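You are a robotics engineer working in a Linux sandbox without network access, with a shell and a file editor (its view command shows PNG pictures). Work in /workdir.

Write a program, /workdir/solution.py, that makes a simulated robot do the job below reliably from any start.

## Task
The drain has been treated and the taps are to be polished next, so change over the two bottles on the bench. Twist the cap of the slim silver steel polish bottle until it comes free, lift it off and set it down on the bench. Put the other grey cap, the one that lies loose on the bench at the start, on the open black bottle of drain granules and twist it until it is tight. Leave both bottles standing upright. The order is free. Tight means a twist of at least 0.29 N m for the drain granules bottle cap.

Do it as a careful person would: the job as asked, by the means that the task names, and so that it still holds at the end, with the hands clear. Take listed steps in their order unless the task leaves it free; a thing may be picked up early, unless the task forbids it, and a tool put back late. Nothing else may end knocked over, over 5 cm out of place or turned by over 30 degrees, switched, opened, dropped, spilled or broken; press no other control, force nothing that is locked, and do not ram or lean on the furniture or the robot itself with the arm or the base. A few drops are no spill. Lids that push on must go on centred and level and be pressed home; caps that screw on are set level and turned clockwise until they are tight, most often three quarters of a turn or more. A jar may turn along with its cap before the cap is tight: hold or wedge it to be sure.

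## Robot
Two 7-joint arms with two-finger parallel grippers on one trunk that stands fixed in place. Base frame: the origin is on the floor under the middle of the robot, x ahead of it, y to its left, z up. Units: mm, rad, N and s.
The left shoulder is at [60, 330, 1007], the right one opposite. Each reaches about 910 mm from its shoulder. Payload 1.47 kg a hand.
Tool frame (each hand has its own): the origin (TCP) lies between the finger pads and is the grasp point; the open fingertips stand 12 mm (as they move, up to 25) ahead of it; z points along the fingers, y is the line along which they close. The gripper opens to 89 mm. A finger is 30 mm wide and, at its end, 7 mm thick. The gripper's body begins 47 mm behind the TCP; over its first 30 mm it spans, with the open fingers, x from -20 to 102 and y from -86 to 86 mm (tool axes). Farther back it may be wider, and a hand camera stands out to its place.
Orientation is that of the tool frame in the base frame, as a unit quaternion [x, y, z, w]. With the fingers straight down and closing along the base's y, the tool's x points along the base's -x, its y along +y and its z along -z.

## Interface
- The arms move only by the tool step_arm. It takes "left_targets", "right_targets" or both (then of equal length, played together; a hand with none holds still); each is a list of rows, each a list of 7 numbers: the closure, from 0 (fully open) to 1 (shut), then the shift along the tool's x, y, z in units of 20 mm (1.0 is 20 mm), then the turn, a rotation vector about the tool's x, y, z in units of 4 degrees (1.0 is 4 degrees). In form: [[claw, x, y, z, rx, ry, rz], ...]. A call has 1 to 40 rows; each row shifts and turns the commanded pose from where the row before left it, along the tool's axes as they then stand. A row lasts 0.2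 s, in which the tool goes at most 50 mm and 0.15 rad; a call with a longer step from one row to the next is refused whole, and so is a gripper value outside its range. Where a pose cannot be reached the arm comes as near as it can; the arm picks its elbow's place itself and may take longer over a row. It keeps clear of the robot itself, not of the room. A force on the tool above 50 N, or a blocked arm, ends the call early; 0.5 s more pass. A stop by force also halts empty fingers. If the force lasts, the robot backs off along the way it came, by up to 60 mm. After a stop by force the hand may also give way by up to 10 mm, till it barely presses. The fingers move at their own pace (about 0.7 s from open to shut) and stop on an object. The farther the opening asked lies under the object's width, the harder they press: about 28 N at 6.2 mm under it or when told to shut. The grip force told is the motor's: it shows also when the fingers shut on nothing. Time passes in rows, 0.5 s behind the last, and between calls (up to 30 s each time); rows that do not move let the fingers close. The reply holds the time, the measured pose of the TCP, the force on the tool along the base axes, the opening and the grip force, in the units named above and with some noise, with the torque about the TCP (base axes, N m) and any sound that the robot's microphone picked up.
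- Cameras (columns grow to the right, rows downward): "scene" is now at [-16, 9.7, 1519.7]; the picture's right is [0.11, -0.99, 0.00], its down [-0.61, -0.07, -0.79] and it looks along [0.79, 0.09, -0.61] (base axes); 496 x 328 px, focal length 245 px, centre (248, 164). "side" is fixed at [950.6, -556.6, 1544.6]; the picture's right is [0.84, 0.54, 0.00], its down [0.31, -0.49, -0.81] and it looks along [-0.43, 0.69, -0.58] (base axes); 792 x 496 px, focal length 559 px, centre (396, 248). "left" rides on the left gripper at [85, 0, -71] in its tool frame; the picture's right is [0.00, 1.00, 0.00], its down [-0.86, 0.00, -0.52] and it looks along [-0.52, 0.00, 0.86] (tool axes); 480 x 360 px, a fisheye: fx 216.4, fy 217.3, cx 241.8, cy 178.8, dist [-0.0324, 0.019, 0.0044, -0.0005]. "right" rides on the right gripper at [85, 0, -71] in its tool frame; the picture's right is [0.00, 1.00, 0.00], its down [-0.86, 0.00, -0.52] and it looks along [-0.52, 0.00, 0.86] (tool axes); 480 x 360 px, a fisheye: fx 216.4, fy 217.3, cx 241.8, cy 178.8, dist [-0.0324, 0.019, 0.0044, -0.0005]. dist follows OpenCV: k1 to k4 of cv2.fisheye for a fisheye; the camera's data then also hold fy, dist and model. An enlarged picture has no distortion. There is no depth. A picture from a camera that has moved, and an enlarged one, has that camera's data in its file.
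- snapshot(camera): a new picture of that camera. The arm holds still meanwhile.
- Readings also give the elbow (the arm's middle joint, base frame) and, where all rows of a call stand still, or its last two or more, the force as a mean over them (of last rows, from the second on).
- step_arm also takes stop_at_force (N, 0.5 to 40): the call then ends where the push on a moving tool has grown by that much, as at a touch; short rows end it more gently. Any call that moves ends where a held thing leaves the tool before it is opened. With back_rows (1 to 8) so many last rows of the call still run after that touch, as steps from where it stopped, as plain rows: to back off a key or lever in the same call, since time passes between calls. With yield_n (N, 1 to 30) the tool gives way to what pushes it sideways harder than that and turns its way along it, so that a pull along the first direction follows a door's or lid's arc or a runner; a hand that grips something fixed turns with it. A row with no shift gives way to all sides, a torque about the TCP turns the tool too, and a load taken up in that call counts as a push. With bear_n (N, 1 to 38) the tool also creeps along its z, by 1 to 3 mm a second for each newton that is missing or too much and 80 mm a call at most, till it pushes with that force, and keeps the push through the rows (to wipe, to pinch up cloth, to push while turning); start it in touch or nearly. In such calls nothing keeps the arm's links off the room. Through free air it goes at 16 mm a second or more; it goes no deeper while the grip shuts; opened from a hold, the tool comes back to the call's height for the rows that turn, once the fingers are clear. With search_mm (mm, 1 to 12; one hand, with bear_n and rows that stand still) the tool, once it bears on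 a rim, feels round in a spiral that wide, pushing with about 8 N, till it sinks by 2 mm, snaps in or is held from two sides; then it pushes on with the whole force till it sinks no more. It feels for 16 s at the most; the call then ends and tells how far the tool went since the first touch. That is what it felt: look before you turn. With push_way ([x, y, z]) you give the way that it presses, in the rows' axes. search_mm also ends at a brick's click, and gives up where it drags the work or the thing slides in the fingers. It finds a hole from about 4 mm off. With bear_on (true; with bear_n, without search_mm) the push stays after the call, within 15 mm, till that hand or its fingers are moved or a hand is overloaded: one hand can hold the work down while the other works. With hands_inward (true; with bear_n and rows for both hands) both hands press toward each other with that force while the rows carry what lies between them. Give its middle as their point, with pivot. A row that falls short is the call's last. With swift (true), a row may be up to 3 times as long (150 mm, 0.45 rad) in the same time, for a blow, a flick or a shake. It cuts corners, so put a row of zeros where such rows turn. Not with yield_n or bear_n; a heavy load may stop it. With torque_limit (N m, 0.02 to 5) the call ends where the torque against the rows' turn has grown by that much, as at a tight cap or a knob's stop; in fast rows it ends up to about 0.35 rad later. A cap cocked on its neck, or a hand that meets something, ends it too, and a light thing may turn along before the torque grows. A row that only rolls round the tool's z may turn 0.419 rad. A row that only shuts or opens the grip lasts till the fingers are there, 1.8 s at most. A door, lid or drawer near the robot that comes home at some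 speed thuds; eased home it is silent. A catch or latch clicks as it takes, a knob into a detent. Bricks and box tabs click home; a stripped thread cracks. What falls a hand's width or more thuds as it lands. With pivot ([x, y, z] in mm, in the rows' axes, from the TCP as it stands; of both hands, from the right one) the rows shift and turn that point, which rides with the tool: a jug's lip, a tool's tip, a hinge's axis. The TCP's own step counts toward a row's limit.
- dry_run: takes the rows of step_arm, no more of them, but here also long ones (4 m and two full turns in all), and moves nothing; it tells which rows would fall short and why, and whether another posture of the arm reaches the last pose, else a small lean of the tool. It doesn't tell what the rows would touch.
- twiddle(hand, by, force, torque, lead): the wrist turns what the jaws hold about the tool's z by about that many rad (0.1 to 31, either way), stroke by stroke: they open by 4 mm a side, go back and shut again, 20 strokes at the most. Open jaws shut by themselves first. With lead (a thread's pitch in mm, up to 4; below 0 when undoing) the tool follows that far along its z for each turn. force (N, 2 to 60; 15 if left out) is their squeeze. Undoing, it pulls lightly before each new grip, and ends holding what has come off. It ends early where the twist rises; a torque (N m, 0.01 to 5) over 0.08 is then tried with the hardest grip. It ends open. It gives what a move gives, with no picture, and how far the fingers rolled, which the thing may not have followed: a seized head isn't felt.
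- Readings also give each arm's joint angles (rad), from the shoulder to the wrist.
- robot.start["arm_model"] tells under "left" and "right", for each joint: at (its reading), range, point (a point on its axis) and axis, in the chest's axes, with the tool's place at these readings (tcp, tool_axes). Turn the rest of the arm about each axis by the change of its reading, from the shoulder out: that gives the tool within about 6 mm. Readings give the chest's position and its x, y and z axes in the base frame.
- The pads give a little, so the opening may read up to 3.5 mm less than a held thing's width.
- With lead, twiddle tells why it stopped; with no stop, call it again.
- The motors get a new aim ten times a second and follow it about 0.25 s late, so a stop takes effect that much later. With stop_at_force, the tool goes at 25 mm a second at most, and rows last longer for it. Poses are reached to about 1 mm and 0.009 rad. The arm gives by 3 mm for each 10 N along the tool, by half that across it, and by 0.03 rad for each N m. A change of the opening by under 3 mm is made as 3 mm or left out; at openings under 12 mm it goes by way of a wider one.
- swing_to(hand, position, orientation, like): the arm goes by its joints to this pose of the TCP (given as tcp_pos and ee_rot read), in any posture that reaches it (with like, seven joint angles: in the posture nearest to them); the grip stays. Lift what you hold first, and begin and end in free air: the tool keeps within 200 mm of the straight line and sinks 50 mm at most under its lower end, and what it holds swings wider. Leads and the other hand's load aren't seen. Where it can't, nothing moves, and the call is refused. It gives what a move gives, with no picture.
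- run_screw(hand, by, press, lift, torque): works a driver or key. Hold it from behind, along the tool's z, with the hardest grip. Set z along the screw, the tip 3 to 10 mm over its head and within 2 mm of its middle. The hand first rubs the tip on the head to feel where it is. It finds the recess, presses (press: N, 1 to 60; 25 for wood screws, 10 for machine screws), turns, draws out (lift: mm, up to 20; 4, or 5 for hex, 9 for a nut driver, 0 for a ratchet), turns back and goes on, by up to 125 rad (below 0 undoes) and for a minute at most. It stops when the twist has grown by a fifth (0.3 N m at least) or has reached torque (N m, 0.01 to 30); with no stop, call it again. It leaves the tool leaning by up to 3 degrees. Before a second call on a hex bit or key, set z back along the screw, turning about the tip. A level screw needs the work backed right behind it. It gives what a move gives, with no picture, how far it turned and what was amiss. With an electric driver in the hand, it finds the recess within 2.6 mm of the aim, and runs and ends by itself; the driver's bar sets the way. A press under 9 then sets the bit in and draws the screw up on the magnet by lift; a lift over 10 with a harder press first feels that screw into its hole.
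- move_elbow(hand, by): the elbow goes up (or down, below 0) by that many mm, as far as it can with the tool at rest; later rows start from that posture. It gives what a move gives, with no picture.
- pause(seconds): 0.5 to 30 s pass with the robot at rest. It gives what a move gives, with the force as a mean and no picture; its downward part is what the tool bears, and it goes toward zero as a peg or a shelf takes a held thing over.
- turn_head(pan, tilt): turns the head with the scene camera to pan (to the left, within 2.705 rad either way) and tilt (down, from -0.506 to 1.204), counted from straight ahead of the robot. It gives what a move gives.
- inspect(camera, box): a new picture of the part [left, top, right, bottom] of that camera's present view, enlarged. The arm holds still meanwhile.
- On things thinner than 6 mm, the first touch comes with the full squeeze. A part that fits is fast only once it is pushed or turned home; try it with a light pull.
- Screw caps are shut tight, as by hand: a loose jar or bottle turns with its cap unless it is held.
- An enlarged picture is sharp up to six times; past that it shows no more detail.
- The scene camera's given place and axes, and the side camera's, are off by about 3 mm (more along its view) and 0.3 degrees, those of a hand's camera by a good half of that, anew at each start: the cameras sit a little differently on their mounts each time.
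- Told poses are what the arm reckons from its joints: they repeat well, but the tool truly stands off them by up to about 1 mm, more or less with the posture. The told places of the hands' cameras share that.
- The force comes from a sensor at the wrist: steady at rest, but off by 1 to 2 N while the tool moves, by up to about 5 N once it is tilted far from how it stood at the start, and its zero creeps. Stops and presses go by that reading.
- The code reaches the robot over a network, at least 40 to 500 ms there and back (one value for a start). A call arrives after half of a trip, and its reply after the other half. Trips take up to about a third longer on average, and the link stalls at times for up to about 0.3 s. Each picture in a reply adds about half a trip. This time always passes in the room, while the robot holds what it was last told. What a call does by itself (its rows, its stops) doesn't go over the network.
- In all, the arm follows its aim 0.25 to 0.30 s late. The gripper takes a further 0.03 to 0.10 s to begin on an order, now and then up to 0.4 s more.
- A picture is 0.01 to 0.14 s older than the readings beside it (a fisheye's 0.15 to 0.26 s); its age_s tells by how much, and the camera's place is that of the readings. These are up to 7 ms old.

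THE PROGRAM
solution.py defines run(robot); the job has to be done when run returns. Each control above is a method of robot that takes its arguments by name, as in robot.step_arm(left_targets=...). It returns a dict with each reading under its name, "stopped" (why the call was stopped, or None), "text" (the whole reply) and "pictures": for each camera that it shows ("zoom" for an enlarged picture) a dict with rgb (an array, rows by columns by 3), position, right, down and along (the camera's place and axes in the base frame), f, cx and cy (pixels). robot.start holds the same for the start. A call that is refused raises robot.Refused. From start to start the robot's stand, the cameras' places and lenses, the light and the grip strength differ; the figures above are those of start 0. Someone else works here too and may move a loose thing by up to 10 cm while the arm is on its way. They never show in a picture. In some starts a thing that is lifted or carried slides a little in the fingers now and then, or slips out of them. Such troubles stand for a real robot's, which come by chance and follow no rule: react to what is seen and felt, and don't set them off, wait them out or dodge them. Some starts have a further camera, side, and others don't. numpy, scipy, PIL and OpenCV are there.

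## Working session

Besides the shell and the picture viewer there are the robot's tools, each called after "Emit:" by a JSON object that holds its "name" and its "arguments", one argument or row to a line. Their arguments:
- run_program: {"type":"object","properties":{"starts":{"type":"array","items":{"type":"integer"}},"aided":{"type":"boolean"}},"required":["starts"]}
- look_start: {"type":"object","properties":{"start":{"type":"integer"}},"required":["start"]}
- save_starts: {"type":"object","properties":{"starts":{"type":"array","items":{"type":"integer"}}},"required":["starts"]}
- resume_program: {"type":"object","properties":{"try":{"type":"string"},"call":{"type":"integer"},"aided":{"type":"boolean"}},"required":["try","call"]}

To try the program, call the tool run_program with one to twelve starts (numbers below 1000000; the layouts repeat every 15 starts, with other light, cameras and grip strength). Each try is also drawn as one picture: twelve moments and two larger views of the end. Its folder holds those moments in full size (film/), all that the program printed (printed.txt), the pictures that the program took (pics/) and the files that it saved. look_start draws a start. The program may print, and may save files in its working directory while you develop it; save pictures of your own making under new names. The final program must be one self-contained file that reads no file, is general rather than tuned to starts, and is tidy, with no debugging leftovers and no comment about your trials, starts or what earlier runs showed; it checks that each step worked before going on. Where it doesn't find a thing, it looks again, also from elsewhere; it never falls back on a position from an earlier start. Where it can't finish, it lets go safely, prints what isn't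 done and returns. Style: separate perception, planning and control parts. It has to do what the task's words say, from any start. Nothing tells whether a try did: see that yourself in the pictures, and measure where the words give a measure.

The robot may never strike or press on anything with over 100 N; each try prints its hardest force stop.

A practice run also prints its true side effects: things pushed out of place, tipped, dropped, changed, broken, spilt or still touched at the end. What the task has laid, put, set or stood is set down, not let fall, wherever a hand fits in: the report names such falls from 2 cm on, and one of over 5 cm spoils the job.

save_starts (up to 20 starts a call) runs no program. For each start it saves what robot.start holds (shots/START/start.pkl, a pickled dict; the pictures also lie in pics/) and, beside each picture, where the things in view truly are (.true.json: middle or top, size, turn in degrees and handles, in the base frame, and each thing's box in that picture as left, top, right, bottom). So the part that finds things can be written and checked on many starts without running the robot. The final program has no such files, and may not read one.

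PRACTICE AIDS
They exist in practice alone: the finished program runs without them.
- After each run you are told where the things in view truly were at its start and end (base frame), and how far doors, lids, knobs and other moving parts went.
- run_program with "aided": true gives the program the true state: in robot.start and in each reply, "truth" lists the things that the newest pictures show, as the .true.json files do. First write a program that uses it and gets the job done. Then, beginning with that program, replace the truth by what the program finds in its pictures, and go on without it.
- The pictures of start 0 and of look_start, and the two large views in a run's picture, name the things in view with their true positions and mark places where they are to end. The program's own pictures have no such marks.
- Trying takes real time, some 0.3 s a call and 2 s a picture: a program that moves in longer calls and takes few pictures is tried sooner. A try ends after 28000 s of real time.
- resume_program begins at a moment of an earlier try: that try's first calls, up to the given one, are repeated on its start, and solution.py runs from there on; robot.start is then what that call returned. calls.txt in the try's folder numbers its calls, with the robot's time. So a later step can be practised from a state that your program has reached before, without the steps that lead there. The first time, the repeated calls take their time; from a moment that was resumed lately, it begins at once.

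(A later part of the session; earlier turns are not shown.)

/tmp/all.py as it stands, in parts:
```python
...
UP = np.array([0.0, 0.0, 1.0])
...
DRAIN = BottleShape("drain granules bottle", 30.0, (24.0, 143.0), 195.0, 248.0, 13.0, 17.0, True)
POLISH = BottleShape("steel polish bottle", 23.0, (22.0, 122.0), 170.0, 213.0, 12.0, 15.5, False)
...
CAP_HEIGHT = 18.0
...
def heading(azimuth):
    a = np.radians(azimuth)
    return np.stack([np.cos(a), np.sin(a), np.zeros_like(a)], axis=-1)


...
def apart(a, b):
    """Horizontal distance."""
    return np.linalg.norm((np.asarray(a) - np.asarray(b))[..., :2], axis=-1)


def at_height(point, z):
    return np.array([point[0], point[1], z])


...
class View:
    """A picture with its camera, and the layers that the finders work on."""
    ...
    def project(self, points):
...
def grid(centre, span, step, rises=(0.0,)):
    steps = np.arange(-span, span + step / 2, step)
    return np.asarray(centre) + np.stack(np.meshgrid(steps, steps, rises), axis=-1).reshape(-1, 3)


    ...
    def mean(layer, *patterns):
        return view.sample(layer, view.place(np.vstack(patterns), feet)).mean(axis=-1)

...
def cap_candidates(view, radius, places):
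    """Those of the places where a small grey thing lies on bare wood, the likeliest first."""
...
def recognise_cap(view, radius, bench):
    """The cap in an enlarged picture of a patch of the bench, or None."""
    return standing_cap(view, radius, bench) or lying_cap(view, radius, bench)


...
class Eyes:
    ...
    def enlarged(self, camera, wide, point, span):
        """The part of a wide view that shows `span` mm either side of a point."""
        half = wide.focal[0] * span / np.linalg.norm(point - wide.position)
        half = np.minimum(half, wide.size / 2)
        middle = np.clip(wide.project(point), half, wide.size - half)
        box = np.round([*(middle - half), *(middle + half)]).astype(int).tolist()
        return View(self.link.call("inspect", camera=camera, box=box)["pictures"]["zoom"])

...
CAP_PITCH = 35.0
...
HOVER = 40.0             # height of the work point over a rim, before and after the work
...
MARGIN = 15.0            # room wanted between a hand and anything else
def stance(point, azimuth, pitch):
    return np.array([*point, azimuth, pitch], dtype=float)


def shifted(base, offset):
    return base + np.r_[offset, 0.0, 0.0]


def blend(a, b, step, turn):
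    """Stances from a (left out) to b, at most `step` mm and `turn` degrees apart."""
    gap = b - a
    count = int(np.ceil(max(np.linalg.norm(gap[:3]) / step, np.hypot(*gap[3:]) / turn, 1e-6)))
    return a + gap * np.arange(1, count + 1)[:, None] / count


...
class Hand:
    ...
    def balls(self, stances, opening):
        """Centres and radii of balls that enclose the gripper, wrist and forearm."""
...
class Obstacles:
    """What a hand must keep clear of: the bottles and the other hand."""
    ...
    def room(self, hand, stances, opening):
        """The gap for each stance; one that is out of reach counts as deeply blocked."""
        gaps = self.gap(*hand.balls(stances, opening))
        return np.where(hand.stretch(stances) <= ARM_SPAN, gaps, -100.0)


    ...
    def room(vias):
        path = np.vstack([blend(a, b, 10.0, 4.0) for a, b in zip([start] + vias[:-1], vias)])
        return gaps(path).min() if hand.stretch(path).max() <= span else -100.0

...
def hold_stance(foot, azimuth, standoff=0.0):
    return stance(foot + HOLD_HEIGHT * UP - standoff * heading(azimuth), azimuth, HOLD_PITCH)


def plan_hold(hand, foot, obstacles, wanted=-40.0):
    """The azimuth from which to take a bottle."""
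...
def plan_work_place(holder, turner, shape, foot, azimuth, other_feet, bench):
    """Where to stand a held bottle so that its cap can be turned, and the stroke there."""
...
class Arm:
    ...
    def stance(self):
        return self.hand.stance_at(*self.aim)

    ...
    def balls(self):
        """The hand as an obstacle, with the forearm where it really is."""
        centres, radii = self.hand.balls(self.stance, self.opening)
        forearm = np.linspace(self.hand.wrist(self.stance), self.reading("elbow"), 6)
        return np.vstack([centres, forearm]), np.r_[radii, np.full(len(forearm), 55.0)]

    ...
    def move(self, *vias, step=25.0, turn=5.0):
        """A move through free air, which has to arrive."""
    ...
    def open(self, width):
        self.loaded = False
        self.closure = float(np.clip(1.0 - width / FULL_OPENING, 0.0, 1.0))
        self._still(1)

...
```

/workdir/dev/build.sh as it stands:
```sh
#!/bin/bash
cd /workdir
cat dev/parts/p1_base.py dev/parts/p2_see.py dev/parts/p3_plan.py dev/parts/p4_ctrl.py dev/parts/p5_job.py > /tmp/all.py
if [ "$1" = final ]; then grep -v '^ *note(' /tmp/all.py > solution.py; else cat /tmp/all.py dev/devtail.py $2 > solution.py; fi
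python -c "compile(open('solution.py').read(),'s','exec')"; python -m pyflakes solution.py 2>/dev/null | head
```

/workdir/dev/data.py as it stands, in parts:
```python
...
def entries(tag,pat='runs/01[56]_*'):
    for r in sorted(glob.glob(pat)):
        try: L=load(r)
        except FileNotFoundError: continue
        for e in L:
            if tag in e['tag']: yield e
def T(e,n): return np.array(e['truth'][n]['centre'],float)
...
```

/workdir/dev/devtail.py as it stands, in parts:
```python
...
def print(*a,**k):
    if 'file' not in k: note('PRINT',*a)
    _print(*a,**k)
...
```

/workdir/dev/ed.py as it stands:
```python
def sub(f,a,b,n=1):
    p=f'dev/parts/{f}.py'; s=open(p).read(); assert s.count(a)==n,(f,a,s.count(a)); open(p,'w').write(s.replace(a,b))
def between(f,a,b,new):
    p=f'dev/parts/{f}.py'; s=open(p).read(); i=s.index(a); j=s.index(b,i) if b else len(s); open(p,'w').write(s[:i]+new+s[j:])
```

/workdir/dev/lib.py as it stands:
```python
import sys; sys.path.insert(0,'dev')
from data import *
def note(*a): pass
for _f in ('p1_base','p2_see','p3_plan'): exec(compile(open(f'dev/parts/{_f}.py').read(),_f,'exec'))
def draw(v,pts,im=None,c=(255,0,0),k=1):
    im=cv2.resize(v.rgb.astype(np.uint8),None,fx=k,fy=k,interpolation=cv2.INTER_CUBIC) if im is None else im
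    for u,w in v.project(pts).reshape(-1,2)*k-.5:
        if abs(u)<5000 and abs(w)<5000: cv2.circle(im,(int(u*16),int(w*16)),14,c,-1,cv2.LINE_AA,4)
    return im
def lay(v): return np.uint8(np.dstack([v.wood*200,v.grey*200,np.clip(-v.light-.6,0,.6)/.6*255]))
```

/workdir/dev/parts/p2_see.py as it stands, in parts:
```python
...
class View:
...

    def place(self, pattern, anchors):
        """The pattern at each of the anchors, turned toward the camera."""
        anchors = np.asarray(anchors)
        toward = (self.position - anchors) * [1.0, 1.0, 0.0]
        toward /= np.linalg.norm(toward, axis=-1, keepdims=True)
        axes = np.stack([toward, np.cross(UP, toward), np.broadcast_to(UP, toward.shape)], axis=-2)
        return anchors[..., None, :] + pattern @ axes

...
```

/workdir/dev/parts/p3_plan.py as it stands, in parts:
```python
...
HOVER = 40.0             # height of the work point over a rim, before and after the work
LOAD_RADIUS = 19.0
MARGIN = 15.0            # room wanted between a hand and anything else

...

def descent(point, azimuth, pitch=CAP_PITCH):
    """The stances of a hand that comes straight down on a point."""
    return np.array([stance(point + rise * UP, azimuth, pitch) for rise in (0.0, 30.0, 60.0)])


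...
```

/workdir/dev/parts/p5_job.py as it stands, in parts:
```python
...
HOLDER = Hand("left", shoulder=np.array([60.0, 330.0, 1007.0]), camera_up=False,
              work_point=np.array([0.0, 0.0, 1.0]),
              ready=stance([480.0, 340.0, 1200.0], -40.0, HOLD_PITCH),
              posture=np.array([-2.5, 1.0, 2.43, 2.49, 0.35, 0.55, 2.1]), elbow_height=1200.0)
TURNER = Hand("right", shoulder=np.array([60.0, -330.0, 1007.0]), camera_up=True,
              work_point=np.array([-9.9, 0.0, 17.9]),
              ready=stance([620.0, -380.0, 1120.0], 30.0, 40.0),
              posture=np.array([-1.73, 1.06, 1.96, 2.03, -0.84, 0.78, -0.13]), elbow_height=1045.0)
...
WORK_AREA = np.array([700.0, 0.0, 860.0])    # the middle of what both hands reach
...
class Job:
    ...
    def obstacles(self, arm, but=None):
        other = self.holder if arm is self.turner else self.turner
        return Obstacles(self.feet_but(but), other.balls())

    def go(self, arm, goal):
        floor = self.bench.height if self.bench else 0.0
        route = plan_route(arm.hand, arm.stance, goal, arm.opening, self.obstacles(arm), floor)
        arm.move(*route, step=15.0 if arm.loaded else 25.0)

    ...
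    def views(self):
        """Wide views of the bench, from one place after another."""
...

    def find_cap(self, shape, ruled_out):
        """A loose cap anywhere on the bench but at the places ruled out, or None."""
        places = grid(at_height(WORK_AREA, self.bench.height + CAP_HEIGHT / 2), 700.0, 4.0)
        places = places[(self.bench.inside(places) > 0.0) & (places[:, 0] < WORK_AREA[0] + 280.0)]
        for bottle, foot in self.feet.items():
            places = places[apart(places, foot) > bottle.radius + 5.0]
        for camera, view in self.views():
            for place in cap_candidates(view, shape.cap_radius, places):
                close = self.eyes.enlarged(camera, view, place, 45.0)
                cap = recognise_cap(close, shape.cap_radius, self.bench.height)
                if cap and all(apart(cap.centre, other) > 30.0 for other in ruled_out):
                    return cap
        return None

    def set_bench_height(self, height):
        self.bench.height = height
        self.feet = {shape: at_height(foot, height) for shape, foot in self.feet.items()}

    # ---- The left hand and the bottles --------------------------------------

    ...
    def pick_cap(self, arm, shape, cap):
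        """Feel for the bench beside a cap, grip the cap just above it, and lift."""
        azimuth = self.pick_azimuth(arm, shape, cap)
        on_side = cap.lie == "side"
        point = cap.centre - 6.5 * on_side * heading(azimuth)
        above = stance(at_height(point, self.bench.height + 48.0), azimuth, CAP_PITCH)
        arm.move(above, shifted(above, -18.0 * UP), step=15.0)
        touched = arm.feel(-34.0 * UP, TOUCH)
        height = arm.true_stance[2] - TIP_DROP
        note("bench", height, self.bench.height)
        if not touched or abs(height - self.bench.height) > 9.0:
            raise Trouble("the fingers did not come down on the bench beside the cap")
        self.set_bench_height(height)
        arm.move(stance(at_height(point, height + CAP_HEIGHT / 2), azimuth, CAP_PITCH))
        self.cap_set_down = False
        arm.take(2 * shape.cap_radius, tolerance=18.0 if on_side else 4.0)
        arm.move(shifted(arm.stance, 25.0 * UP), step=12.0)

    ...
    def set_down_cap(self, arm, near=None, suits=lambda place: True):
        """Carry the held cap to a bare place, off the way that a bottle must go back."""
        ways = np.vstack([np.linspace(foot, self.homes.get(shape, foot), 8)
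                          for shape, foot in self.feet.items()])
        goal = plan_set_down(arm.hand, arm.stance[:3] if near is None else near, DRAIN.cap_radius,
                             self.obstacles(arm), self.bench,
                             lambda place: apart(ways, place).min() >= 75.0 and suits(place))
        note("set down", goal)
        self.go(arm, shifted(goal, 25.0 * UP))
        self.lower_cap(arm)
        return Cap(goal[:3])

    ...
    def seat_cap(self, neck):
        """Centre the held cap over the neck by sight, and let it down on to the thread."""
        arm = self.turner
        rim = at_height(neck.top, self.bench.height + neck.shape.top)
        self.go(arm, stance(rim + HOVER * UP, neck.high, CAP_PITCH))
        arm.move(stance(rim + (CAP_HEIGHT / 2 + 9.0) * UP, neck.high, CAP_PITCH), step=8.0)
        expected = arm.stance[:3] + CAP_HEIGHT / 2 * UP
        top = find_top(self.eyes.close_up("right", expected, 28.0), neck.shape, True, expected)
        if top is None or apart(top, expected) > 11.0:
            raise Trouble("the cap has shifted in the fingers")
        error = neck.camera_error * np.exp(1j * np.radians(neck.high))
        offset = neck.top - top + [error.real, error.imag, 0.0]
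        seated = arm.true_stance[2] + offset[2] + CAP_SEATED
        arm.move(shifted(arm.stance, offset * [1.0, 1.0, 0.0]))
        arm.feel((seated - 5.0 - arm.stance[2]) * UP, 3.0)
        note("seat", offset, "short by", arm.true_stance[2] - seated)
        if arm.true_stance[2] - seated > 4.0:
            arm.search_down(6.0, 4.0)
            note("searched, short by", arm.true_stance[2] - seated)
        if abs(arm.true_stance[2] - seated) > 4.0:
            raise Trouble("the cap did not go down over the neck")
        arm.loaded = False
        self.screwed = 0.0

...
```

```bash
cd /workdir; grep -v "route\|bottle drain\|bottle steel" runs/023_start3/notes.txt | cut -c1-150 | head -120
```

```text
[10] standing [ 843.9 -234.7  861.7] 0.98
[15] standing [ 840.4 -240.4  870.6] 0.85
[17] bench 860.68 858.30
[19]       TRUTH steel tle [790.0, 200.0, 966.0] 0
[19]       TRUTH drain tle [789.0, -23.0, 984.0] 0
[19]       TRUTH drain cap [838.0, -240.0, 869.0] 180
[20]       TRUTH drain cap [838.0, -239.0, 894.0] 180
[21]       TRUTH drain cap [822.0, -245.0, 869.0] 180
[21]    STOP step_arm stopped in row 5 (right hand): the held thing left the tool; the commanded pose is now the measured 
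[21] PRINT Setback: what the right hand held has slipped out of it.
[24]       TRUTH steel cap [790.0, 200.0, 1067.0] 0
[35] standing [ 828.3 -240.2  860.6] 0.97
[40] standing [ 824.3 -245.7  870.4] 0.83
[42] bench 860.86 860.68
[45]       TRUTH drain cap [822.0, -245.0, 894.0] 180
[46]       TRUTH drain cap [716.0, -274.0, 897.0] 180
[47]       TRUTH drain cap [716.0, -276.0, 896.0] 95
[48]       TRUTH drain cap [716.0, -277.0, 877.0] 95
[49]       TRUTH drain cap [719.0, -275.0, 877.0] 90
[55] standing [ 717.9 -276.7  864.3] 0.24
[55] lying Cap(centre=array([ 717.5, -275.2,  877.9]), lie='side', axis=np.float64(88.0)) 0.97
[60] standing [ 718.7 -287.2  905.7] 0.28
[60] lying Cap(centre=array([ 717.4, -275.9,  877.9]), lie='side', axis=np.float64(88.0)) 0.80
[62] bench 860.83 860.86
[65]       TRUTH drain cap [717.0, -275.0, 902.0] 91
[66]       TRUTH drain cap [717.0, -283.0, 905.0] 91
[67]       TRUTH drain cap [717.0, -284.0, 889.0] 6
[68]       TRUTH drain cap [717.0, -284.0, 871.0] 6
[69]       TRUTH drain cap [717.0, -284.0, 869.0] 0
[75] standing [ 715.4 -284.7  880.1] 0.67
[81] work place [788.9 -24.6 861. ] (np.float64(-6.0), np.float64(50.0))
[86] wears -2.50
[86] top False [ 787.8  -24.4 1107.5] [-1.1  0.2 -1.4] 0.82
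[90] wears -2.90
[90] top False [ 787.2  -24.5 1109. ] [-0.6 -0.1  0. ] 0.99
[90] axis (787.6-25j) camera error (0.1+0.6j)
[95] standing [ 715.  -284.8  880.5] 0.68
[97] bench 860.81 860.98
[100]       TRUTH drain cap [717.0, -285.0, 894.0] 0
[101]       TRUTH drain cap [850.0, -285.0, 869.0] 180
[101]    STOP step_arm stopped in row 9 (right hand): the held thing left the tool; the commanded pose is now the measured 
[101] PRINT Setback: what the right hand held has slipped out of it.
[116] standing [ 857.4 -282.3  859.7] 0.97
[121] standing [ 851.7 -287.   871. ] 0.86
[123] bench 860.91 860.81
[126]       TRUTH drain cap [850.0, -286.0, 894.0] 180
[127]       TRUTH drain cap [714.0, -286.0, 896.0] 180
[128]       TRUTH drain cap [713.0, -287.0, 894.0] 95
[129]       TRUTH drain cap [713.0, -288.0, 878.0] 95
[130]       TRUTH drain cap [709.0, -285.0, 877.0] 90
[136] standing [ 716.5 -290.4  863.7] 0.23
[136] lying Cap(centre=array([ 708.3, -286.2,  877.9]), lie='side', axis=np.float64(88.0)) 0.97
[141] standing [ 708.7 -295.4  898.7] 0.24
[141] lying Cap(centre=array([ 707.8, -287.1,  877.9]), lie='side', axis=np.float64(88.0)) 0.81
[143] bench 860.80 860.91
[146]       TRUTH drain cap [707.0, -286.0, 900.0] 90
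[148]       TRUTH drain cap [708.0, -281.0, 889.0] 4
[149]       TRUTH drain cap [708.0, -281.0, 870.0] 4
[150]       TRUTH drain cap [708.0, -282.0, 869.0] 0
[156] standing [ 706.3 -282.2  880.7] 0.68
[162] work place [786.9 -25.8 860.8] (np.float64(-6.0), np.float64(50.0))
[167] wears -2.64
[167] top False [ 787.7  -24.9 1107.8] [ 0.7  0.9 -1. ] 0.82
[171] wears -2.91
[171] top False [ 787.1  -25.1 1108.8] [-0.5 -0.2  0. ] 0.98
[171] axis (787.5-25.5j) camera error (0.1+0.6j)
[176] standing [ 706.7 -282.2  880. ] 0.70
[178] bench 860.58 860.80
[181]       TRUTH drain cap [708.0, -283.0, 894.0] 0
[182]    STOP step_arm stopped in row 20 (right hand): the held thing left the tool; the commanded pose is now the measured
[182]    TEXT heard: thud
[182] PRINT Setback: what the right hand held has slipped out of it.
[183]    TEXT heard: thud, thud, thud
[197] standing [ 960.2 -289.3  870.1] 0.22
[197] lying Cap(centre=array([ 940.9, -276.6,  877.6]), lie='side', axis=np.float64(68.0)) 0.73
[198] standing [798.2 217.5 882.7] 0.16
[198] lying Cap(centre=array([778.6, 218.7, 877.6]), lie='side', axis=np.float64(160.0)) 0.77
[203] clearing [793.9 160.9 860.6]
[210]       TRUTH steel tle [794.0, 159.0, 970.0] 0
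[210]       TRUTH steel cap [794.0, 159.0, 1071.0] 0
[233] standing [769.5 188.3 821.4] 0.14
[233] lying Cap(centre=array([793.6, 174.2, 877.6]), lie='side', axis=np.float64(68.0)) 0.86
[233] PRINT Setback: the left hand cannot get at the cap.
[245] standing [796.8 155.7 895.4] 0.15
[245] lying Cap(centre=array([783.8, 175. , 877.6]), lie='side', axis=np.float64(156.0)) 0.78
[250] clearing [798.6 119.1 860.6]
[257]       TRUTH steel tle [799.0, 118.0, 970.0] 0
[257]       TRUTH steel cap [799.0, 118.0, 1071.0] 0
[280] standing [802.4 193.2 881.2] 0.11
[280] lying Cap(centre=array([796.3, 126.1, 877.6]), lie='side', axis=np.float64(68.0)) 0.86
[280] PRINT Setback: the left hand cannot get at the cap.
[292] standing [900.4  92.  887.4] 0.27
[292] lying Cap(centre=array([872.8,  83.5, 877.6]), lie='side', axis=np.float64(152.0)) 0.70
[293] standing [1043.8 -267.1  772.8] 0.36
[293] lying Cap(centre=array([ 940.4, -276.4,  877.6]), lie='side', axis=np.float64(68.0)) 0.73
[294] standing [ 614.7 -304.8  818.8] 0.28
[294] lying Cap(centre=array([ 617. , -309.6,  877.6]), lie='side', axis=np.float64(0.0)) 0.73
[295] standing [ 933.4 -369.   881.4] 0.24
[295] lying Cap(centre=array([ 943.3, -374.9,  877.6]), lie='side', axis=np.float64(92.0)) 0.71
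[298] standing [844.9 350.  932. ] 0.28
[298] lying Cap(centre=array([930. , 399.8, 877.6]), lie='side', axis=np.float64(128.0)) 0.68
[299] standing [799.4 115.7 880.9] 0.34
[299] lying Cap(centre=array([788.8, 118.9, 877.6]), lie='side', axis=np.float64(44.0)) 0.73
[300] standing [ 919.5 -337.2  892. ] 0.25
[300] lying Cap(centre=array([ 949.8, -342.2,  877.6]), lie='side', axis=np.float64(80.0)) 0.69
[301] standing [ 964.3 -273.1  857.6] 0.25
[301] lying Cap(centre=array([ 951.6, -310.4,  877.6]), lie='side', axis=np.float64(92.0)) 0.72
[305] standing [814.7 -38.3 874.4] 0.25
[305] lying Cap(centre=array([813.7, -39.8, 877.6]), lie='side', axis=np.float64(16.0)) 0.73
[306] standing [ 953.7 -369.7  856.3] 0.25
[306] lying Cap(centre=array([ 990. , -351.4,  877.6]), lie='side', axis=np.float64(108.0)) 0.72
[307] standing [804.6  -3.4 882.9] 0.23
[307] lying Cap(centre=array([810.2,   5. , 877.6]), lie='side', axis=np.float64(108.0)) 0.72
[308] standing [ 925.9 -260.5  914.8] 0.26
[308] lying Cap(centre=array([ 943.6, -258.2,  877.6]), lie='side', axis=np.float64(64.0)) 0.73
[312] standing [790.5  25.4 891.4] 0.21
[312] lying Cap(centre=array([771.7,   9.1, 877.6]), lie='side', axis=np.float64(4.0)) 0.72
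[313] standing [ 617.8 -235.1  887.6] 0.24
[313] lying Cap(centre=array([ 619.7, -225.6,  877.6]), lie='side', axis=np.float64(132.0)) 0.71
[314] standing [ 800.5  132.9 1062.7] 0.61
```

View /workdir/runs/023_start3/film.png

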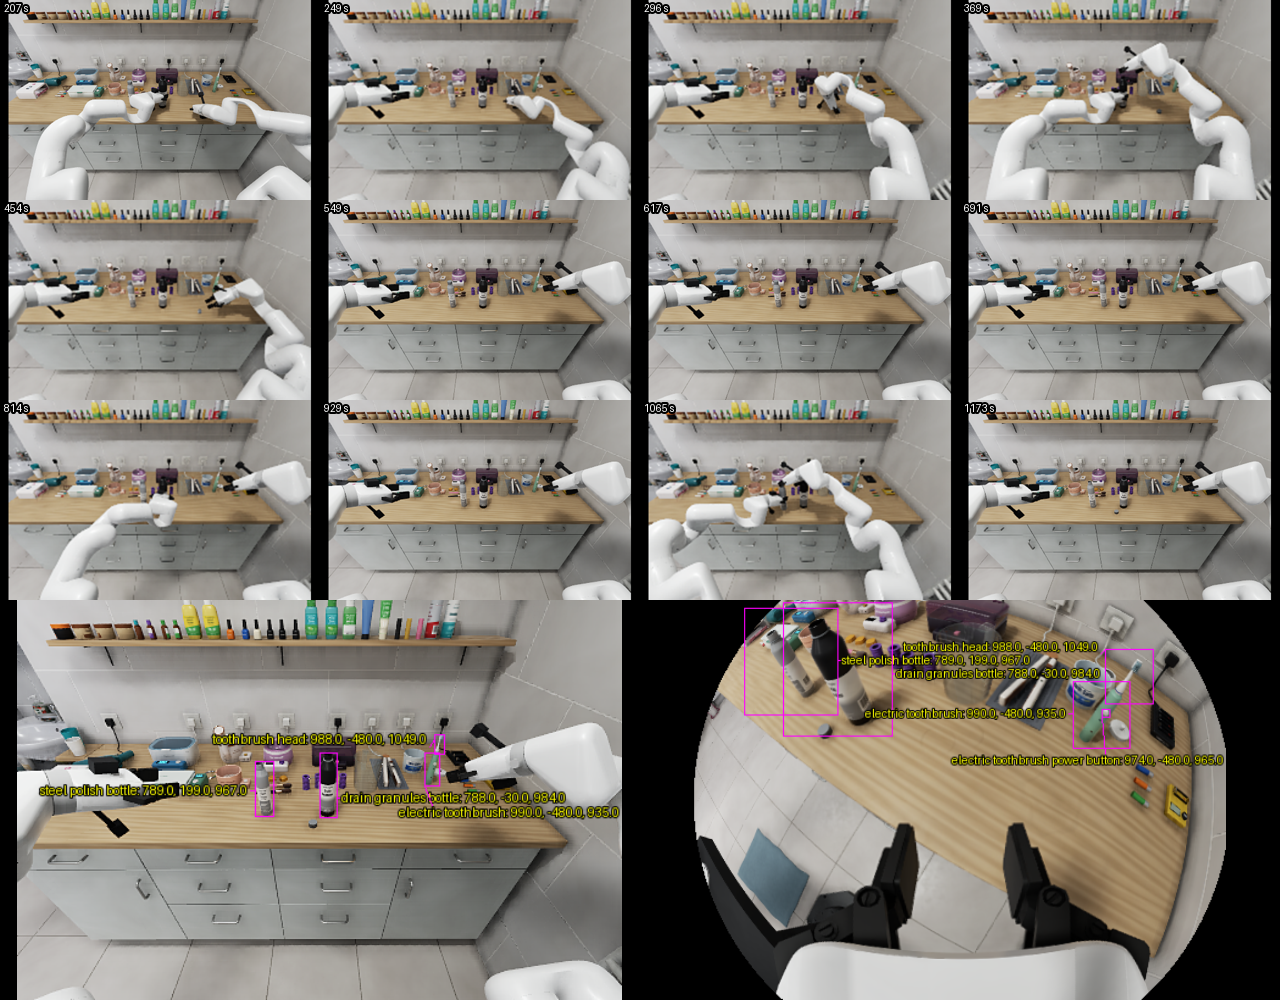

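```bash
cd /workdir; for r in 020_start0 020_start3 021_start0 021_start3 023_start3; do echo == $r; python - $r <<'E'
import re,sys
r=sys.argv[1]
L=open(f'runs/{r}/notes.txt').read().split('\n')
J={int(l[1:l.index(']')]):l for l in open(f'runs/{r}/joints.txt')}
for i,l in enumerate(L):
    if 'left the tool' in l:
        n=int(l[1:l.index(']')])
        tr=[(int(x[1:x.index(']')]),x[x.index('TRUTH')+6:]) for x in L if 'TRUTH' in x and ' cap ' in x]
        before=[t for t in tr if t[0]<n][-1:]; nm=before[0][1][:5]
        after=[t for t in tr if t[0]>=n and t[1][:5]==nm][:2]
        print(n,re.search(r'row \d+',l).group(0),J.get(n,'')[:45].split(' ',2)[-1:],before,'->',after)
E
done
```

```text
== 020_start0
37 row 18 ['[757.3, -173.0, 1159.1] [-0.787'] [(35, 'drain cap [770.0, -172.0, 894.0] 0')] -> [(61, 'drain cap [667.0, -377.0, 869.0] 180'), (62, 'drain cap [666.0, -377.0, 893.0] 180')]
== 020_start3
37 row 5 ['[757.7, -173.7, 970.1] [-0.867,'] [(35, 'drain cap [770.0, -170.0, 894.0] 0')] -> [(37, 'drain cap [721.0, -186.0, 869.0] 180'), (62, 'drain cap [721.0, -186.0, 894.0] 180')]
129 row 22 ['[719.0, -211.6, 1166.5] [-1.08'] [(127, 'drain cap [716.0, -258.0, 894.0] 0')] -> [(129, 'drain cap [923.0, -128.0, 880.0] 133'), (130, 'drain cap [935.0, -128.0, 869.0] 180')]
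292 row 24 ['[720.0, 73.9, 926.2] [-0.363, '] [(290, 'steel cap [713.0, 174.0, 1115.0] 0')] -> [(292, 'steel cap [780.0, 110.0, 869.0] 180'), (317, 'steel cap [781.0, 109.0, 894.0] 180')]
348 row 4 ['[706.3, -200.9, 916.6] [-0.686'] [(346, 'steel cap [705.0, -187.0, 901.0] 90')] -> [(348, 'steel cap [710.0, -234.0, 869.0] 180'), (372, 'steel cap [710.0, -234.0, 894.0] 180')]
374 row 8 ['[701.5, -276.5, 914.5] [-1.253'] [(372, 'steel cap [710.0, -234.0, 894.0] 180')] -> [(374, 'steel cap [726.0, -264.0, 869.0] 180'), (398, 'steel cap [726.0, -265.0, 894.0] 180')]
== 021_start0
10 row 11 ['[736.4, -326.0, 913.3] [-1.211,'] [(9, 'drain cap [770.0, -171.0, 894.0] 0')] -> [(10, 'drain cap [753.0, -293.0, 869.0] 0'), (18, 'drain cap [753.0, -293.0, 894.0] 0')]
44 row 1 ['[742.7, -355.5, 912.7] [-0.929,'] [(43, 'drain cap [733.0, -368.0, 871.0] 7')] -> [(44, 'drain cap [731.0, -374.0, 869.0] 0'), (52, 'drain cap [731.0, -374.0, 894.0] 0')]
58 row 9 ['[730.6, -230.9, 912.8] [-1.028,'] [(57, 'drain cap [739.0, -360.0, 894.0] 0')] -> [(58, 'drain cap [736.0, -241.0, 869.0] 0'), (66, 'drain cap [737.0, -241.0, 894.0] 0')]
67 row 8 [''] [(66, 'drain cap [737.0, -241.0, 894.0] 0')] -> []
== 021_start3
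11 row 1 ['[729.7, -356.9, 912.5] [-1.283,'] [(10, 'drain cap [744.0, -363.0, 873.0] 13')] -> [(11, 'drain cap [748.0, -358.0, 869.0] 0'), (19, 'drain cap [748.0, -357.0, 894.0] 0')]
21 row 8 ['[730.5, -259.6, 911.7] [-1.093,'] [(20, 'drain cap [732.0, -360.0, 894.0] 0')] -> [(21, 'drain cap [722.0, -293.0, 869.0] 0'), (29, 'drain cap [721.0, -292.0, 893.0] 0')]
31 row 7 ['[743.9, -261.9, 912.9] [-0.754,'] [(30, 'drain cap [749.0, -359.0, 893.0] 0')] -> [(31, 'drain cap [751.0, -288.0, 869.0] 0'), (39, 'drain cap [751.0, -287.0, 894.0] 0')]
51 row 9 ['[730.5, -230.6, 912.7] [-1.028,'] [(50, 'drain cap [740.0, -360.0, 894.0] 0')] -> [(51, 'drain cap [741.0, -236.0, 869.0] 0'), (59, 'drain cap [740.0, -236.0, 893.0] 0')]
65 row 9 ['[730.5, -231.4, 910.9] [-1.028,'] [(64, 'drain cap [730.0, -360.0, 894.0] 3')] -> [(65, 'drain cap [716.0, -254.0, 869.0] 0'), (73, 'drain cap [716.0, -253.0, 893.0] 0')]
== 023_start3
21 row 5 ['[795.7, -258.1, 913.4] [-0.955,'] [(20, 'drain cap [838.0, -239.0, 894.0] 180')] -> [(21, 'drain cap [822.0, -245.0, 869.0] 180'), (45, 'drain cap [822.0, -245.0, 894.0] 180')]
101 row 9 ['[705.0, -286.8, 1022.5] [-1.24'] [(100, 'drain cap [717.0, -285.0, 894.0] 0')] -> [(101, 'drain cap [850.0, -285.0, 869.0] 180'), (126, 'drain cap [850.0, -286.0, 894.0] 180')]
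182 row 20 ['[703.2, -259.6, 1167.2] [-1.14'] [(181, 'drain cap [708.0, -283.0, 894.0] 0')] -> []
```

```bash
cd /workdir; python - <<'E'
exec(open('dev/ed.py').read())
sub('p3_plan','''def descent(point''','''def plan_lift(hand, rim, azimuth, opening, obstacles, bench):
    """Via points that raise a cap from just over the bench to over a bottle's rim.

    It rises close to the bottle and well in from the bench's edge, with the hand
    pointing along the bench, so that a cap that falls stays on it."""
    over = stance(rim + HOVER * UP, azimuth, CAP_PITCH)

    def vias(point, rising):
        low = stance(at_height(point, bench.height + CAP_HEIGHT / 2 + LIFT), rising, CAP_PITCH)
        return [low, stance(at_height(point, over[2]), rising, CAP_PITCH), over]

    def merit(option):
        point, rising = option
        return min(bench.inside(point), 180.0) + rising - 0.5 * apart(point, rim)

    options = [(rim + distance * heading(side), rising) for distance in (70.0, 95.0, 130.0)
               for side in np.arange(-165.0, -59.0, 15.0) for rising in np.arange(10.0, 91.0, 8.0)]
    for option in sorted(options, key=merit, reverse=True):
        low, high, _ = route = vias(*option)
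        path = np.vstack([low, blend(low, high, 20.0, 4.0), blend(high, over, 20.0, 4.0)])
        if obstacles.room(hand, path, opening).min() >= MARGIN - 5.0:
            return route
    return [over]


def descent(point''')
sub('p3_plan','''LOAD_RADIUS = 19.0
''','''LIFT = 25.0              # how high a cap is carried over the bench
LOAD_RADIUS = 19.0
''')
sub('p5_job','''arm.move(shifted(arm.stance, 25.0 * UP), step=12.0)''','''arm.move(shifted(arm.stance, LIFT * UP), step=12.0)''')
sub('p5_job','''self.go(arm, shifted(goal, 25.0 * UP))''','''self.go(arm, shifted(goal, LIFT * UP))''')
sub('p5_job','''    def go(self, arm, goal):
''','''    def go(self, arm, goal, *onward):
''')
sub('p5_job','''arm.move(*route, step=15.0 if arm.loaded else 25.0)''','''arm.move(*route, *onward)''')
sub('p5_job','''        self.go(arm, stance(rim + HOVER * UP, neck.high, CAP_PITCH))
        arm.move(stance(rim + (CAP_HEIGHT / 2 + 9.0) * UP, neck.high, CAP_PITCH), step=8.0)
''','''        lift = plan_lift(TURNER, rim, neck.high, arm.opening, self.obstacles(arm), self.bench)
        note("lift", lift)
        self.go(arm, *lift, stance(rim + (CAP_HEIGHT / 2 + 9.0) * UP, neck.high, CAP_PITCH))
''')
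between('p5_job','    def find_cap(self','    def set_bench_height','''    def find_cap(self, shape, ruled_out):
        """A loose cap anywhere on the bench but at the places ruled out, or None."""
        def possible(view, places):
            clear = [apart(places, other) > 30.0 for other in ruled_out]
            clear += [~view.hides(foot, bottle.radius + 6.0, bottle.top, places)
                      for bottle, foot in self.feet.items()]
            return np.all(clear, axis=0)

        places = grid(at_height(WORK_AREA, self.bench.height + CAP_HEIGHT / 2), 700.0, 4.0)
        places = places[(self.bench.inside(places) > 0.0) & (places[:, 0] < WORK_AREA[0] + 280.0)]
        for camera, view in self.views():
            for place in cap_candidates(view, shape.cap_radius, places[possible(view, places)]):
                close = self.eyes.enlarged(camera, view, place, 45.0)
                cap = recognise_cap(close, shape.cap_radius, self.bench.height)
                if cap and possible(view, cap.centre):
                    return cap
        return None

''')
sub('p2_see','''    def place(self, pattern''','''    def hides(self, foot, radius, height, points):
        """Whether points lie in or behind an upright cylinder."""
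        rays = points - self.position
        share = rays[..., :2] @ (foot - self.position)[:2] / apart(points, self.position) ** 2
        nearest = self.position + rays * np.clip(share, 0.0, 1.0)[..., None]
        return (apart(nearest, foot) < radius) & (nearest[..., 2] < foot[2] + height)

    def place(self, pattern''')
E
dev/build.sh; cat > dev/t22.py <<'E'
exec(open('dev/lib.py').read())
exec(open('dev/parts/p5_job.py').read().split('SETBACKS')[0])
np.set_printoptions(precision=0,suppress=True)
class FB:
    def __init__(s,X): s.X=X; s.height=860.
    def inside(s,p): p=np.asarray(p); return np.minimum(p[...,0]-(s.X-160),p[...,1]+750)
    def free(s,p): p=np.asarray(p); return np.minimum(s.inside(p),s.X+115-p[...,0])
for X in (690,740,790):
    feet={DRAIN:np.array([X,-20,860.]),POLISH:np.array([X,200,860.])}; b=FB(X)
    az=plan_hold(HOLDER,feet[DRAIN],Obstacles({POLISH:feet[POLISH]},TURNER.balls(TURNER.ready,88)))
    pl,(lo,hi)=plan_work_place(HOLDER,TURNER,DRAIN,feet[DRAIN],az,{POLISH:feet[POLISH]},b)
    feet[DRAIN]=pl
    print(X,az,pl,lo,hi,plan_lift(TURNER,pl+248*UP,hi,33,Obstacles(feet,HOLDER.balls(hold_stance(pl,az),60)),b))
E
python dev/t22.py
cat > dev/t6.py <<'E'
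exec(open('dev/lib.py').read())
import itertools,collections
cnt=collections.Counter(); errs=collections.defaultdict(list); M=[]
def note(*a):
    if a[0]=='lying': M.append(round(a[2],2))
for e in itertools.chain(entries('find_cap_insp','runs/017*'),entries('approach_cap_insp','runs/017*'),entries('approach_cap_insp','runs/020*'),entries('look_at_cap_insp','runs/02*'),entries('cap_zoom')):
    if C not in e['fresh']: continue
    v=View(e['pic'])
    if np.abs(v.project(T(e,C))-v.size/2).max()>v.size.min()/3: continue
    cap=recognise_cap(v,17,860); t=e['truth'][C]['tilt']; cnt[t,cap and cap.lie]+=1
    if cap: errs[t].append((cap.centre-T(e,C))[:2])
print(cnt,sorted(M))
for t in errs: print(t,np.mean(errs[t],0),np.abs(errs[t]).max(0))
E
python dev/t6.py
```

```text
690 -40.0 [690. -20. 860.] -2.0 54.0 [array([ 715., -112.,  894.,   82.,   35.]), array([ 715., -112., 1148.,   82.,   35.]), array([ 690.,  -20., 1148.,   54.,   35.])]
740 -40.0 [740. -20. 860.] -2.0 54.0 [array([ 765., -112.,  894.,   66.,   35.]), array([ 765., -112., 1148.,   66.,   35.]), array([ 740.,  -20., 1148.,   54.,   35.])]
790 -40.0 [790. -20. 860.] -6.0 50.0 [array([ 815., -112.,  894.,   50.,   35.]), array([ 815., -112., 1148.,   50.,   35.]), array([ 790.,  -20., 1148.,   50.,   35.])]
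Counter({(90, 'side'): 70, (0, 'upright'): 38, (180, 'inverted'): 9}) [0.8, 0.8, 0.8, 0.81, 0.81, 0.81, 0.81, 0.81, 0.81, 0.81, 0.81, 0.81, 0.81, 0.81, 0.81, 0.82, 0.82, 0.82, 0.82, 0.85, 0.85, 0.85, 0.85, 0.86, 0.86, 0.86, 0.86, 0.86, 0.86, 0.86, 0.86, 0.87, 0.87, 0.87, 0.87, 0.87, 0.87, 0.87, 0.87, 0.88, 0.89, 0.89, 0.9, 0.9, 0.9, 0.92, 0.93, 0.94, 0.94, 0.94, 0.94, 0.95, 0.96, 0.96, 0.96, 0.96, 0.96, 0.96, 0.96, 0.97, 0.97, 0.97, 0.97, 0.97, 0.97, 0.97, 0.97, 0.97, 0.98, 0.98]
0 [-1.13 -0.16] [4.52 3.21]
90 [-0.42 -0.31] [3.38 3.61]
180 [-0.08 -0.11] [1.31 3.52]
```

```bash
cd /workdir; python - <<'E'
exec(open('dev/ed.py').read())
sub('p3_plan','''        if obstacles.room(hand, path, opening).min() >= MARGIN - 5.0:
            return route''','''        if bench.free(low[:3]) >= 45.0 and obstacles.room(hand, path, opening).min() >= 10.0:
            return route''')
E
dev/build.sh; cat > dev/n.sh <<'E'
#!/bin/bash
# short notes of runs
for r in "$@"; do echo "== $r"; grep -E "PRINT|lift|clearing|seat|searched|STOP|TEXT|set down|work place|TRUTH" /workdir/runs/$r/notes.txt | grep -v "torque grew" | sed -e 's/stopped in //; s/; the commanded.*//; s/      TRUTH/ T/; s/np.float64//g; s/array//g; s/\.0//g' | cut -c1-130; done
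E
chmod +x dev/n.sh
```

```text
(no output)
```

Emit:
{"name": "run_program", "arguments": {
  "starts": [0,1,3,7,9],
  "aided": true
}}

```text
start 0: the program ran to its end; ended at 372 s after 192 calls; force stops 0; side effects: none; picture: runs/024_start0/film.png
truly, at the start (base frame, mm): steel polish bottle middle [790.0, 200.0, 966.0], turned -90.0 degrees; drain granules bottle middle [790.0, -20.0, 984.0], turned -90.0 degrees
truly, at the end (base frame, mm): steel polish bottle middle [790.0, 201.0, 966.0], turned -88.0 degrees; drain granules bottle middle [791.0, -19.0, 984.0], turned -88.0 degrees; toothbrush head middle [988.0, -480.0, 1049.0], turned -90.0 degrees; drain granules bottle cap middle [791.0, -19.0, 1103.0], turned 45.0 degrees; electric toothbrush power button middle [974.0, -480.0, 965.0], slid to -0.0 (shut 0.0, open 3.0); electric toothbrush middle [990.0, -480.0, 935.0], turned -90.0 degrees
truly, parts that move: electric toothbrush power button slides from 0 (shut) to 3 (open) mm: -0 at the start, -0 to -0 on the way, -0 at the end; bench third top drawer slides from 0 (shut) to 400 (open) mm: 0 at the start, 0 to 0 on the way, 0 at the end; straightener arm turns from 0 (shut) to 9 (open) degrees: 9 at the start, 9 to 9 on the way, 9 at the end; brush washer switch slides from 0 (shut) to 18 (open) mm: 0 at the start, 0 to 0 on the way, 0 at the end; roller heater switch slides from 0 (shut) to 18 (open) mm: 0 at the start, 0 to 0 on the way, 0 at the end; wax warmer dial turns from 0 (shut) to 180 (open) degrees: 0 at the start, 0 to 0 on the way, 0 at the end; brush washer pad turns from 0 (shut) to 360 (open) degrees: 0 at the start, 0 to 0 on the way, 0 at the end; bench second top drawer slides from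 0 (shut) to 400 (open) mm: 0 at the start, 0 to 0 on the way, 0 at the end
Done: capping the drain granules bottle.
Done: uncapping the steel polish bottle.
Done: setting its cap down on the bench.
Done: leaving both bottles upright in their places.

start 1: the program ran to its end; ended at 752 s after 440 calls; force stops 0; side effects: none; picture: runs/024_start1/film.png
truly, at the start (base frame, mm): steel polish bottle middle [690.0, 200.0, 966.0], turned -90.0 degrees; drain granules bottle middle [690.0, -20.0, 984.0], turned -90.0 degrees; steel polish bottle cap middle [690.0, 200.0, 1067.0], turned -90.0 degrees
truly, at the end (base frame, mm): steel polish bottle middle [690.0, 198.0, 967.0], turned -86.0 degrees; drain granules bottle middle [688.0, -25.0, 984.0], turned -90.0 degrees; toothbrush head middle [888.0, -480.0, 1049.0], turned -90.0 degrees; electric toothbrush power button middle [874.0, -480.0, 965.0], slid to -0.0 (shut 0.0, open 3.0); electric toothbrush middle [890.0, -480.0, 935.0], turned -90.0 degrees; drain granules bottle cap middle [688.0, -25.0, 1103.0], turned -62.0 degrees; bench jug middle [875.0, -200.0, 932.0], turned 0.0 degrees; steel polish bottle cap middle [643.0, 121.0, 869.0], turned 176.0 degrees; rechargeable battery middle [819.0, -650.0, 867.0], turned -94.0 degrees; straightener arm middle [963.0, -304.0, 878.0], turned to 9.0 degrees (shut 0.0, open 9.0)
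truly, parts that move: straightener arm turns from 0 (shut) to 9 (open) degrees: 9 at the start, 9 to 9 on the way, 9 at the end; electric toothbrush power button slides from 0 (shut) to 3 (open) mm: -0 at the start, -0 to -0 on the way, -0 at the end; bench third top drawer slides from 0 (shut) to 400 (open) mm: 0 at the start, 0 to 0 on the way, 0 at the end; roller heater switch slides from 0 (shut) to 18 (open) mm: 0 at the start, 0 to 0 on the way, 0 at the end; wax warmer dial turns from 0 (shut) to 180 (open) degrees: 0 at the start, 0 to 0 on the way, 0 at the end; bench third middle drawer slides from 0 (shut) to 400 (open) mm: 0 at the start, 0 to 0 on the way, 0 at the end; bench right top drawer slides from 0 (shut) to 400 (open) mm: 0 at the start, 0 to 0 on the way, 0 at the end; brush washer switch slides from 0 (shut) to 18 (open) mm: 0 at the start, 0 to 0 on the way, 0 at the end
Setback: what the right hand held has slipped out of it.
Setback: what the right hand held has slipped out of it.
Setback: what the right hand held has slipped out of it.
Setback: what the right hand held has slipped out of it.
Done: capping the drain granules bottle.
Done: uncapping the steel polish bottle.
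Done: setting its cap down on the bench.
Done: leaving both bottles upright in their places.

start 3: the program ran to its end; ended at 322 s after 190 calls; force stops 0; side effects: none; picture: runs/024_start3/film.png
truly, at the start (base frame, mm): steel polish bottle middle [790.0, 200.0, 966.0], turned -90.0 degrees; drain granules bottle middle [790.0, -20.0, 984.0], turned -90.0 degrees
truly, at the end (base frame, mm): steel polish bottle middle [787.0, 201.0, 966.0], turned -85.0 degrees; drain granules bottle middle [790.0, -22.0, 984.0], turned -90.0 degrees; toothbrush head middle [988.0, -480.0, 1049.0], turned -90.0 degrees; drain granules bottle cap middle [790.0, -22.0, 1103.0], turned 43.0 degrees; electric toothbrush power button middle [974.0, -480.0, 965.0], slid to -0.0 (shut 0.0, open 3.0); electric toothbrush middle [990.0, -480.0, 935.0], turned -90.0 degrees
truly, parts that move: electric toothbrush power button slides from 0 (shut) to 3 (open) mm: -0 at the start, -0 to -0 on the way, -0 at the end; bench third top drawer slides from 0 (shut) to 400 (open) mm: 0 at the start, 0 to 0 on the way, 0 at the end; straightener arm turns from 0 (shut) to 9 (open) degrees: 9 at the start, 9 to 9 on the way, 9 at the end; roller heater switch slides from 0 (shut) to 18 (open) mm: 0 at the start, 0 to 0 on the way, 0 at the end; brush washer pad turns from 0 (shut) to 360 (open) degrees: 0 at the start, 0 to 0 on the way, 0 at the end; bench second top drawer slides from 0 (shut) to 400 (open) mm: 0 at the start, 0 to 0 on the way, 0 at the end; ultraviolet steriliser box start button slides from 0 (shut) to 3 (open) mm: -0 at the start, -0 to -0 on the way, -0 at the end; brush washer switch slides from 0 (shut) to 18 (open) mm: 0 at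 the start, 0 to 0 on the way, 0 at the end
Done: capping the drain granules bottle.
Done: uncapping the steel polish bottle.
Done: setting its cap down on the bench.
Done: leaving both bottles upright in their places.

start 7: the program ran to its end; ended at 417 s after 236 calls; force stops 0; side effects: none; picture: runs/024_start7/film.png
truly, at the start (base frame, mm): steel polish bottle middle [690.0, 200.0, 966.0], turned -90.0 degrees; drain granules bottle middle [690.0, -20.0, 984.0], turned -90.0 degrees
truly, at the end (base frame, mm): steel polish bottle middle [690.0, 198.0, 966.0], turned -90.0 degrees; drain granules bottle middle [688.0, -27.0, 984.0], turned -91.0 degrees; toothbrush head middle [888.0, -480.0, 1049.0], turned -90.0 degrees; electric toothbrush power button middle [874.0, -480.0, 965.0], slid to -0.0 (shut 0.0, open 3.0); electric toothbrush middle [890.0, -480.0, 935.0], turned -90.0 degrees; drain granules bottle cap middle [688.0, -27.0, 1103.0], turned 15.0 degrees; bench jug middle [875.0, -200.0, 932.0], turned 0.0 degrees; steel polish bottle cap middle [642.0, 122.0, 869.0], turned 177.0 degrees; rechargeable battery middle [819.0, -650.0, 867.0], turned -94.0 degrees; straightener arm middle [963.0, -304.0, 878.0], turned to 9.0 degrees (shut 0.0, open 9.0)
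truly, parts that move: straightener arm turns from 0 (shut) to 9 (open) degrees: 9 at the start, 9 to 9 on the way, 9 at the end; electric toothbrush power button slides from 0 (shut) to 3 (open) mm: -0 at the start, -0 to -0 on the way, -0 at the end; bench third top drawer slides from 0 (shut) to 400 (open) mm: 0 at the start, 0 to 0 on the way, 0 at the end; roller heater switch slides from 0 (shut) to 18 (open) mm: 0 at the start, 0 to 0 on the way, 0 at the end; brush washer switch slides from 0 (shut) to 18 (open) mm: 0 at the start, 0 to 0 on the way, 0 at the end; brush washer pad turns from 0 (shut) to 360 (open) degrees: 0 at the start, 0 to 0 on the way, 0 at the end; bench second top drawer slides from 0 (shut) to 400 (open) mm: 0 at the start, 0 to 0 on the way, 0 at the end; ultraviolet steriliser box start button slides from 0 (shut) to 3 (open) mm: -0 at the start, -0 to -0 on the way, -0 at the end
Setback: what the right hand held has slipped out of it.
Done: capping the drain granules bottle.
Done: uncapping the steel polish bottle.
Done: setting its cap down on the bench.
Done: leaving both bottles upright in their places.

start 9: the program ran to its end; ended at 542 s after 349 calls; force stops 0; side effects: none; picture: runs/024_start9/film.png
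truly, at the start (base frame, mm): steel polish bottle middle [690.0, 200.0, 966.0], turned -90.0 degrees; drain granules bottle middle [690.0, -20.0, 984.0], turned -90.0 degrees; steel polish bottle cap middle [690.0, 200.0, 1067.0], turned -90.0 degrees
truly, at the end (base frame, mm): steel polish bottle middle [691.0, 199.0, 966.0], turned -88.0 degrees; drain granules bottle middle [692.0, -17.0, 984.0], turned -88.0 degrees; toothbrush head middle [888.0, -480.0, 1049.0], turned -90.0 degrees; electric toothbrush power button middle [874.0, -480.0, 965.0], slid to -0.0 (shut 0.0, open 3.0); electric toothbrush middle [890.0, -480.0, 935.0], turned -90.0 degrees; drain granules bottle cap middle [692.0, -17.0, 1103.0], turned 118.0 degrees; bench jug middle [898.0, -175.0, 932.0], turned -8.0 degrees; steel polish bottle cap middle [629.0, 137.0, 869.0], turned -165.0 degrees; rechargeable battery middle [819.0, -650.0, 867.0], turned -94.0 degrees; straightener arm middle [963.0, -304.0, 878.0], turned to 9.0 degrees (shut 0.0, open 9.0); heated roller middle [862.0, -101.0, 890.0], turned -90.0 degrees
truly, parts that move: straightener arm turns from 0 (shut) to 9 (open) degrees: 9 at the start, 9 to 9 on the way, 9 at the end; electric toothbrush power button slides from 0 (shut) to 3 (open) mm: -0 at the start, -0 to -0 on the way, -0 at the end; bench third top drawer slides from 0 (shut) to 400 (open) mm: 0 at the start, 0 to 0 on the way, 0 at the end; roller heater switch slides from 0 (shut) to 18 (open) mm: 0 at the start, 0 to 0 on the way, 0 at the end; brush washer switch slides from 0 (shut) to 18 (open) mm: 0 at the start, 0 to 0 on the way, 0 at the end; wax warmer dial turns from 0 (shut) to 180 (open) degrees: 0 at the start, 0 to 0 on the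 way, 0 at the end; hair straightener heat slider slides from 0 (shut) to 24 (open) mm: 0 at the start, 0 to 0 on the way, 0 at the end; bench right top drawer slides from 0 (shut) to 400 (open) mm: 0 at the start, 0 to 0 on the way, 0 at the end
Setback: what the right hand held has slipped out of it.
Setback: the right hand did not get where it was sent: stopped in row 15 (right hand): the arm was blocked (forearm on something outside); the commanded pose is now the measured one.
Done: capping the drain granules bottle.
Done: uncapping the steel polish bottle.
Done: setting its cap down on the bench.
Done: leaving both bottles upright in their places.
```

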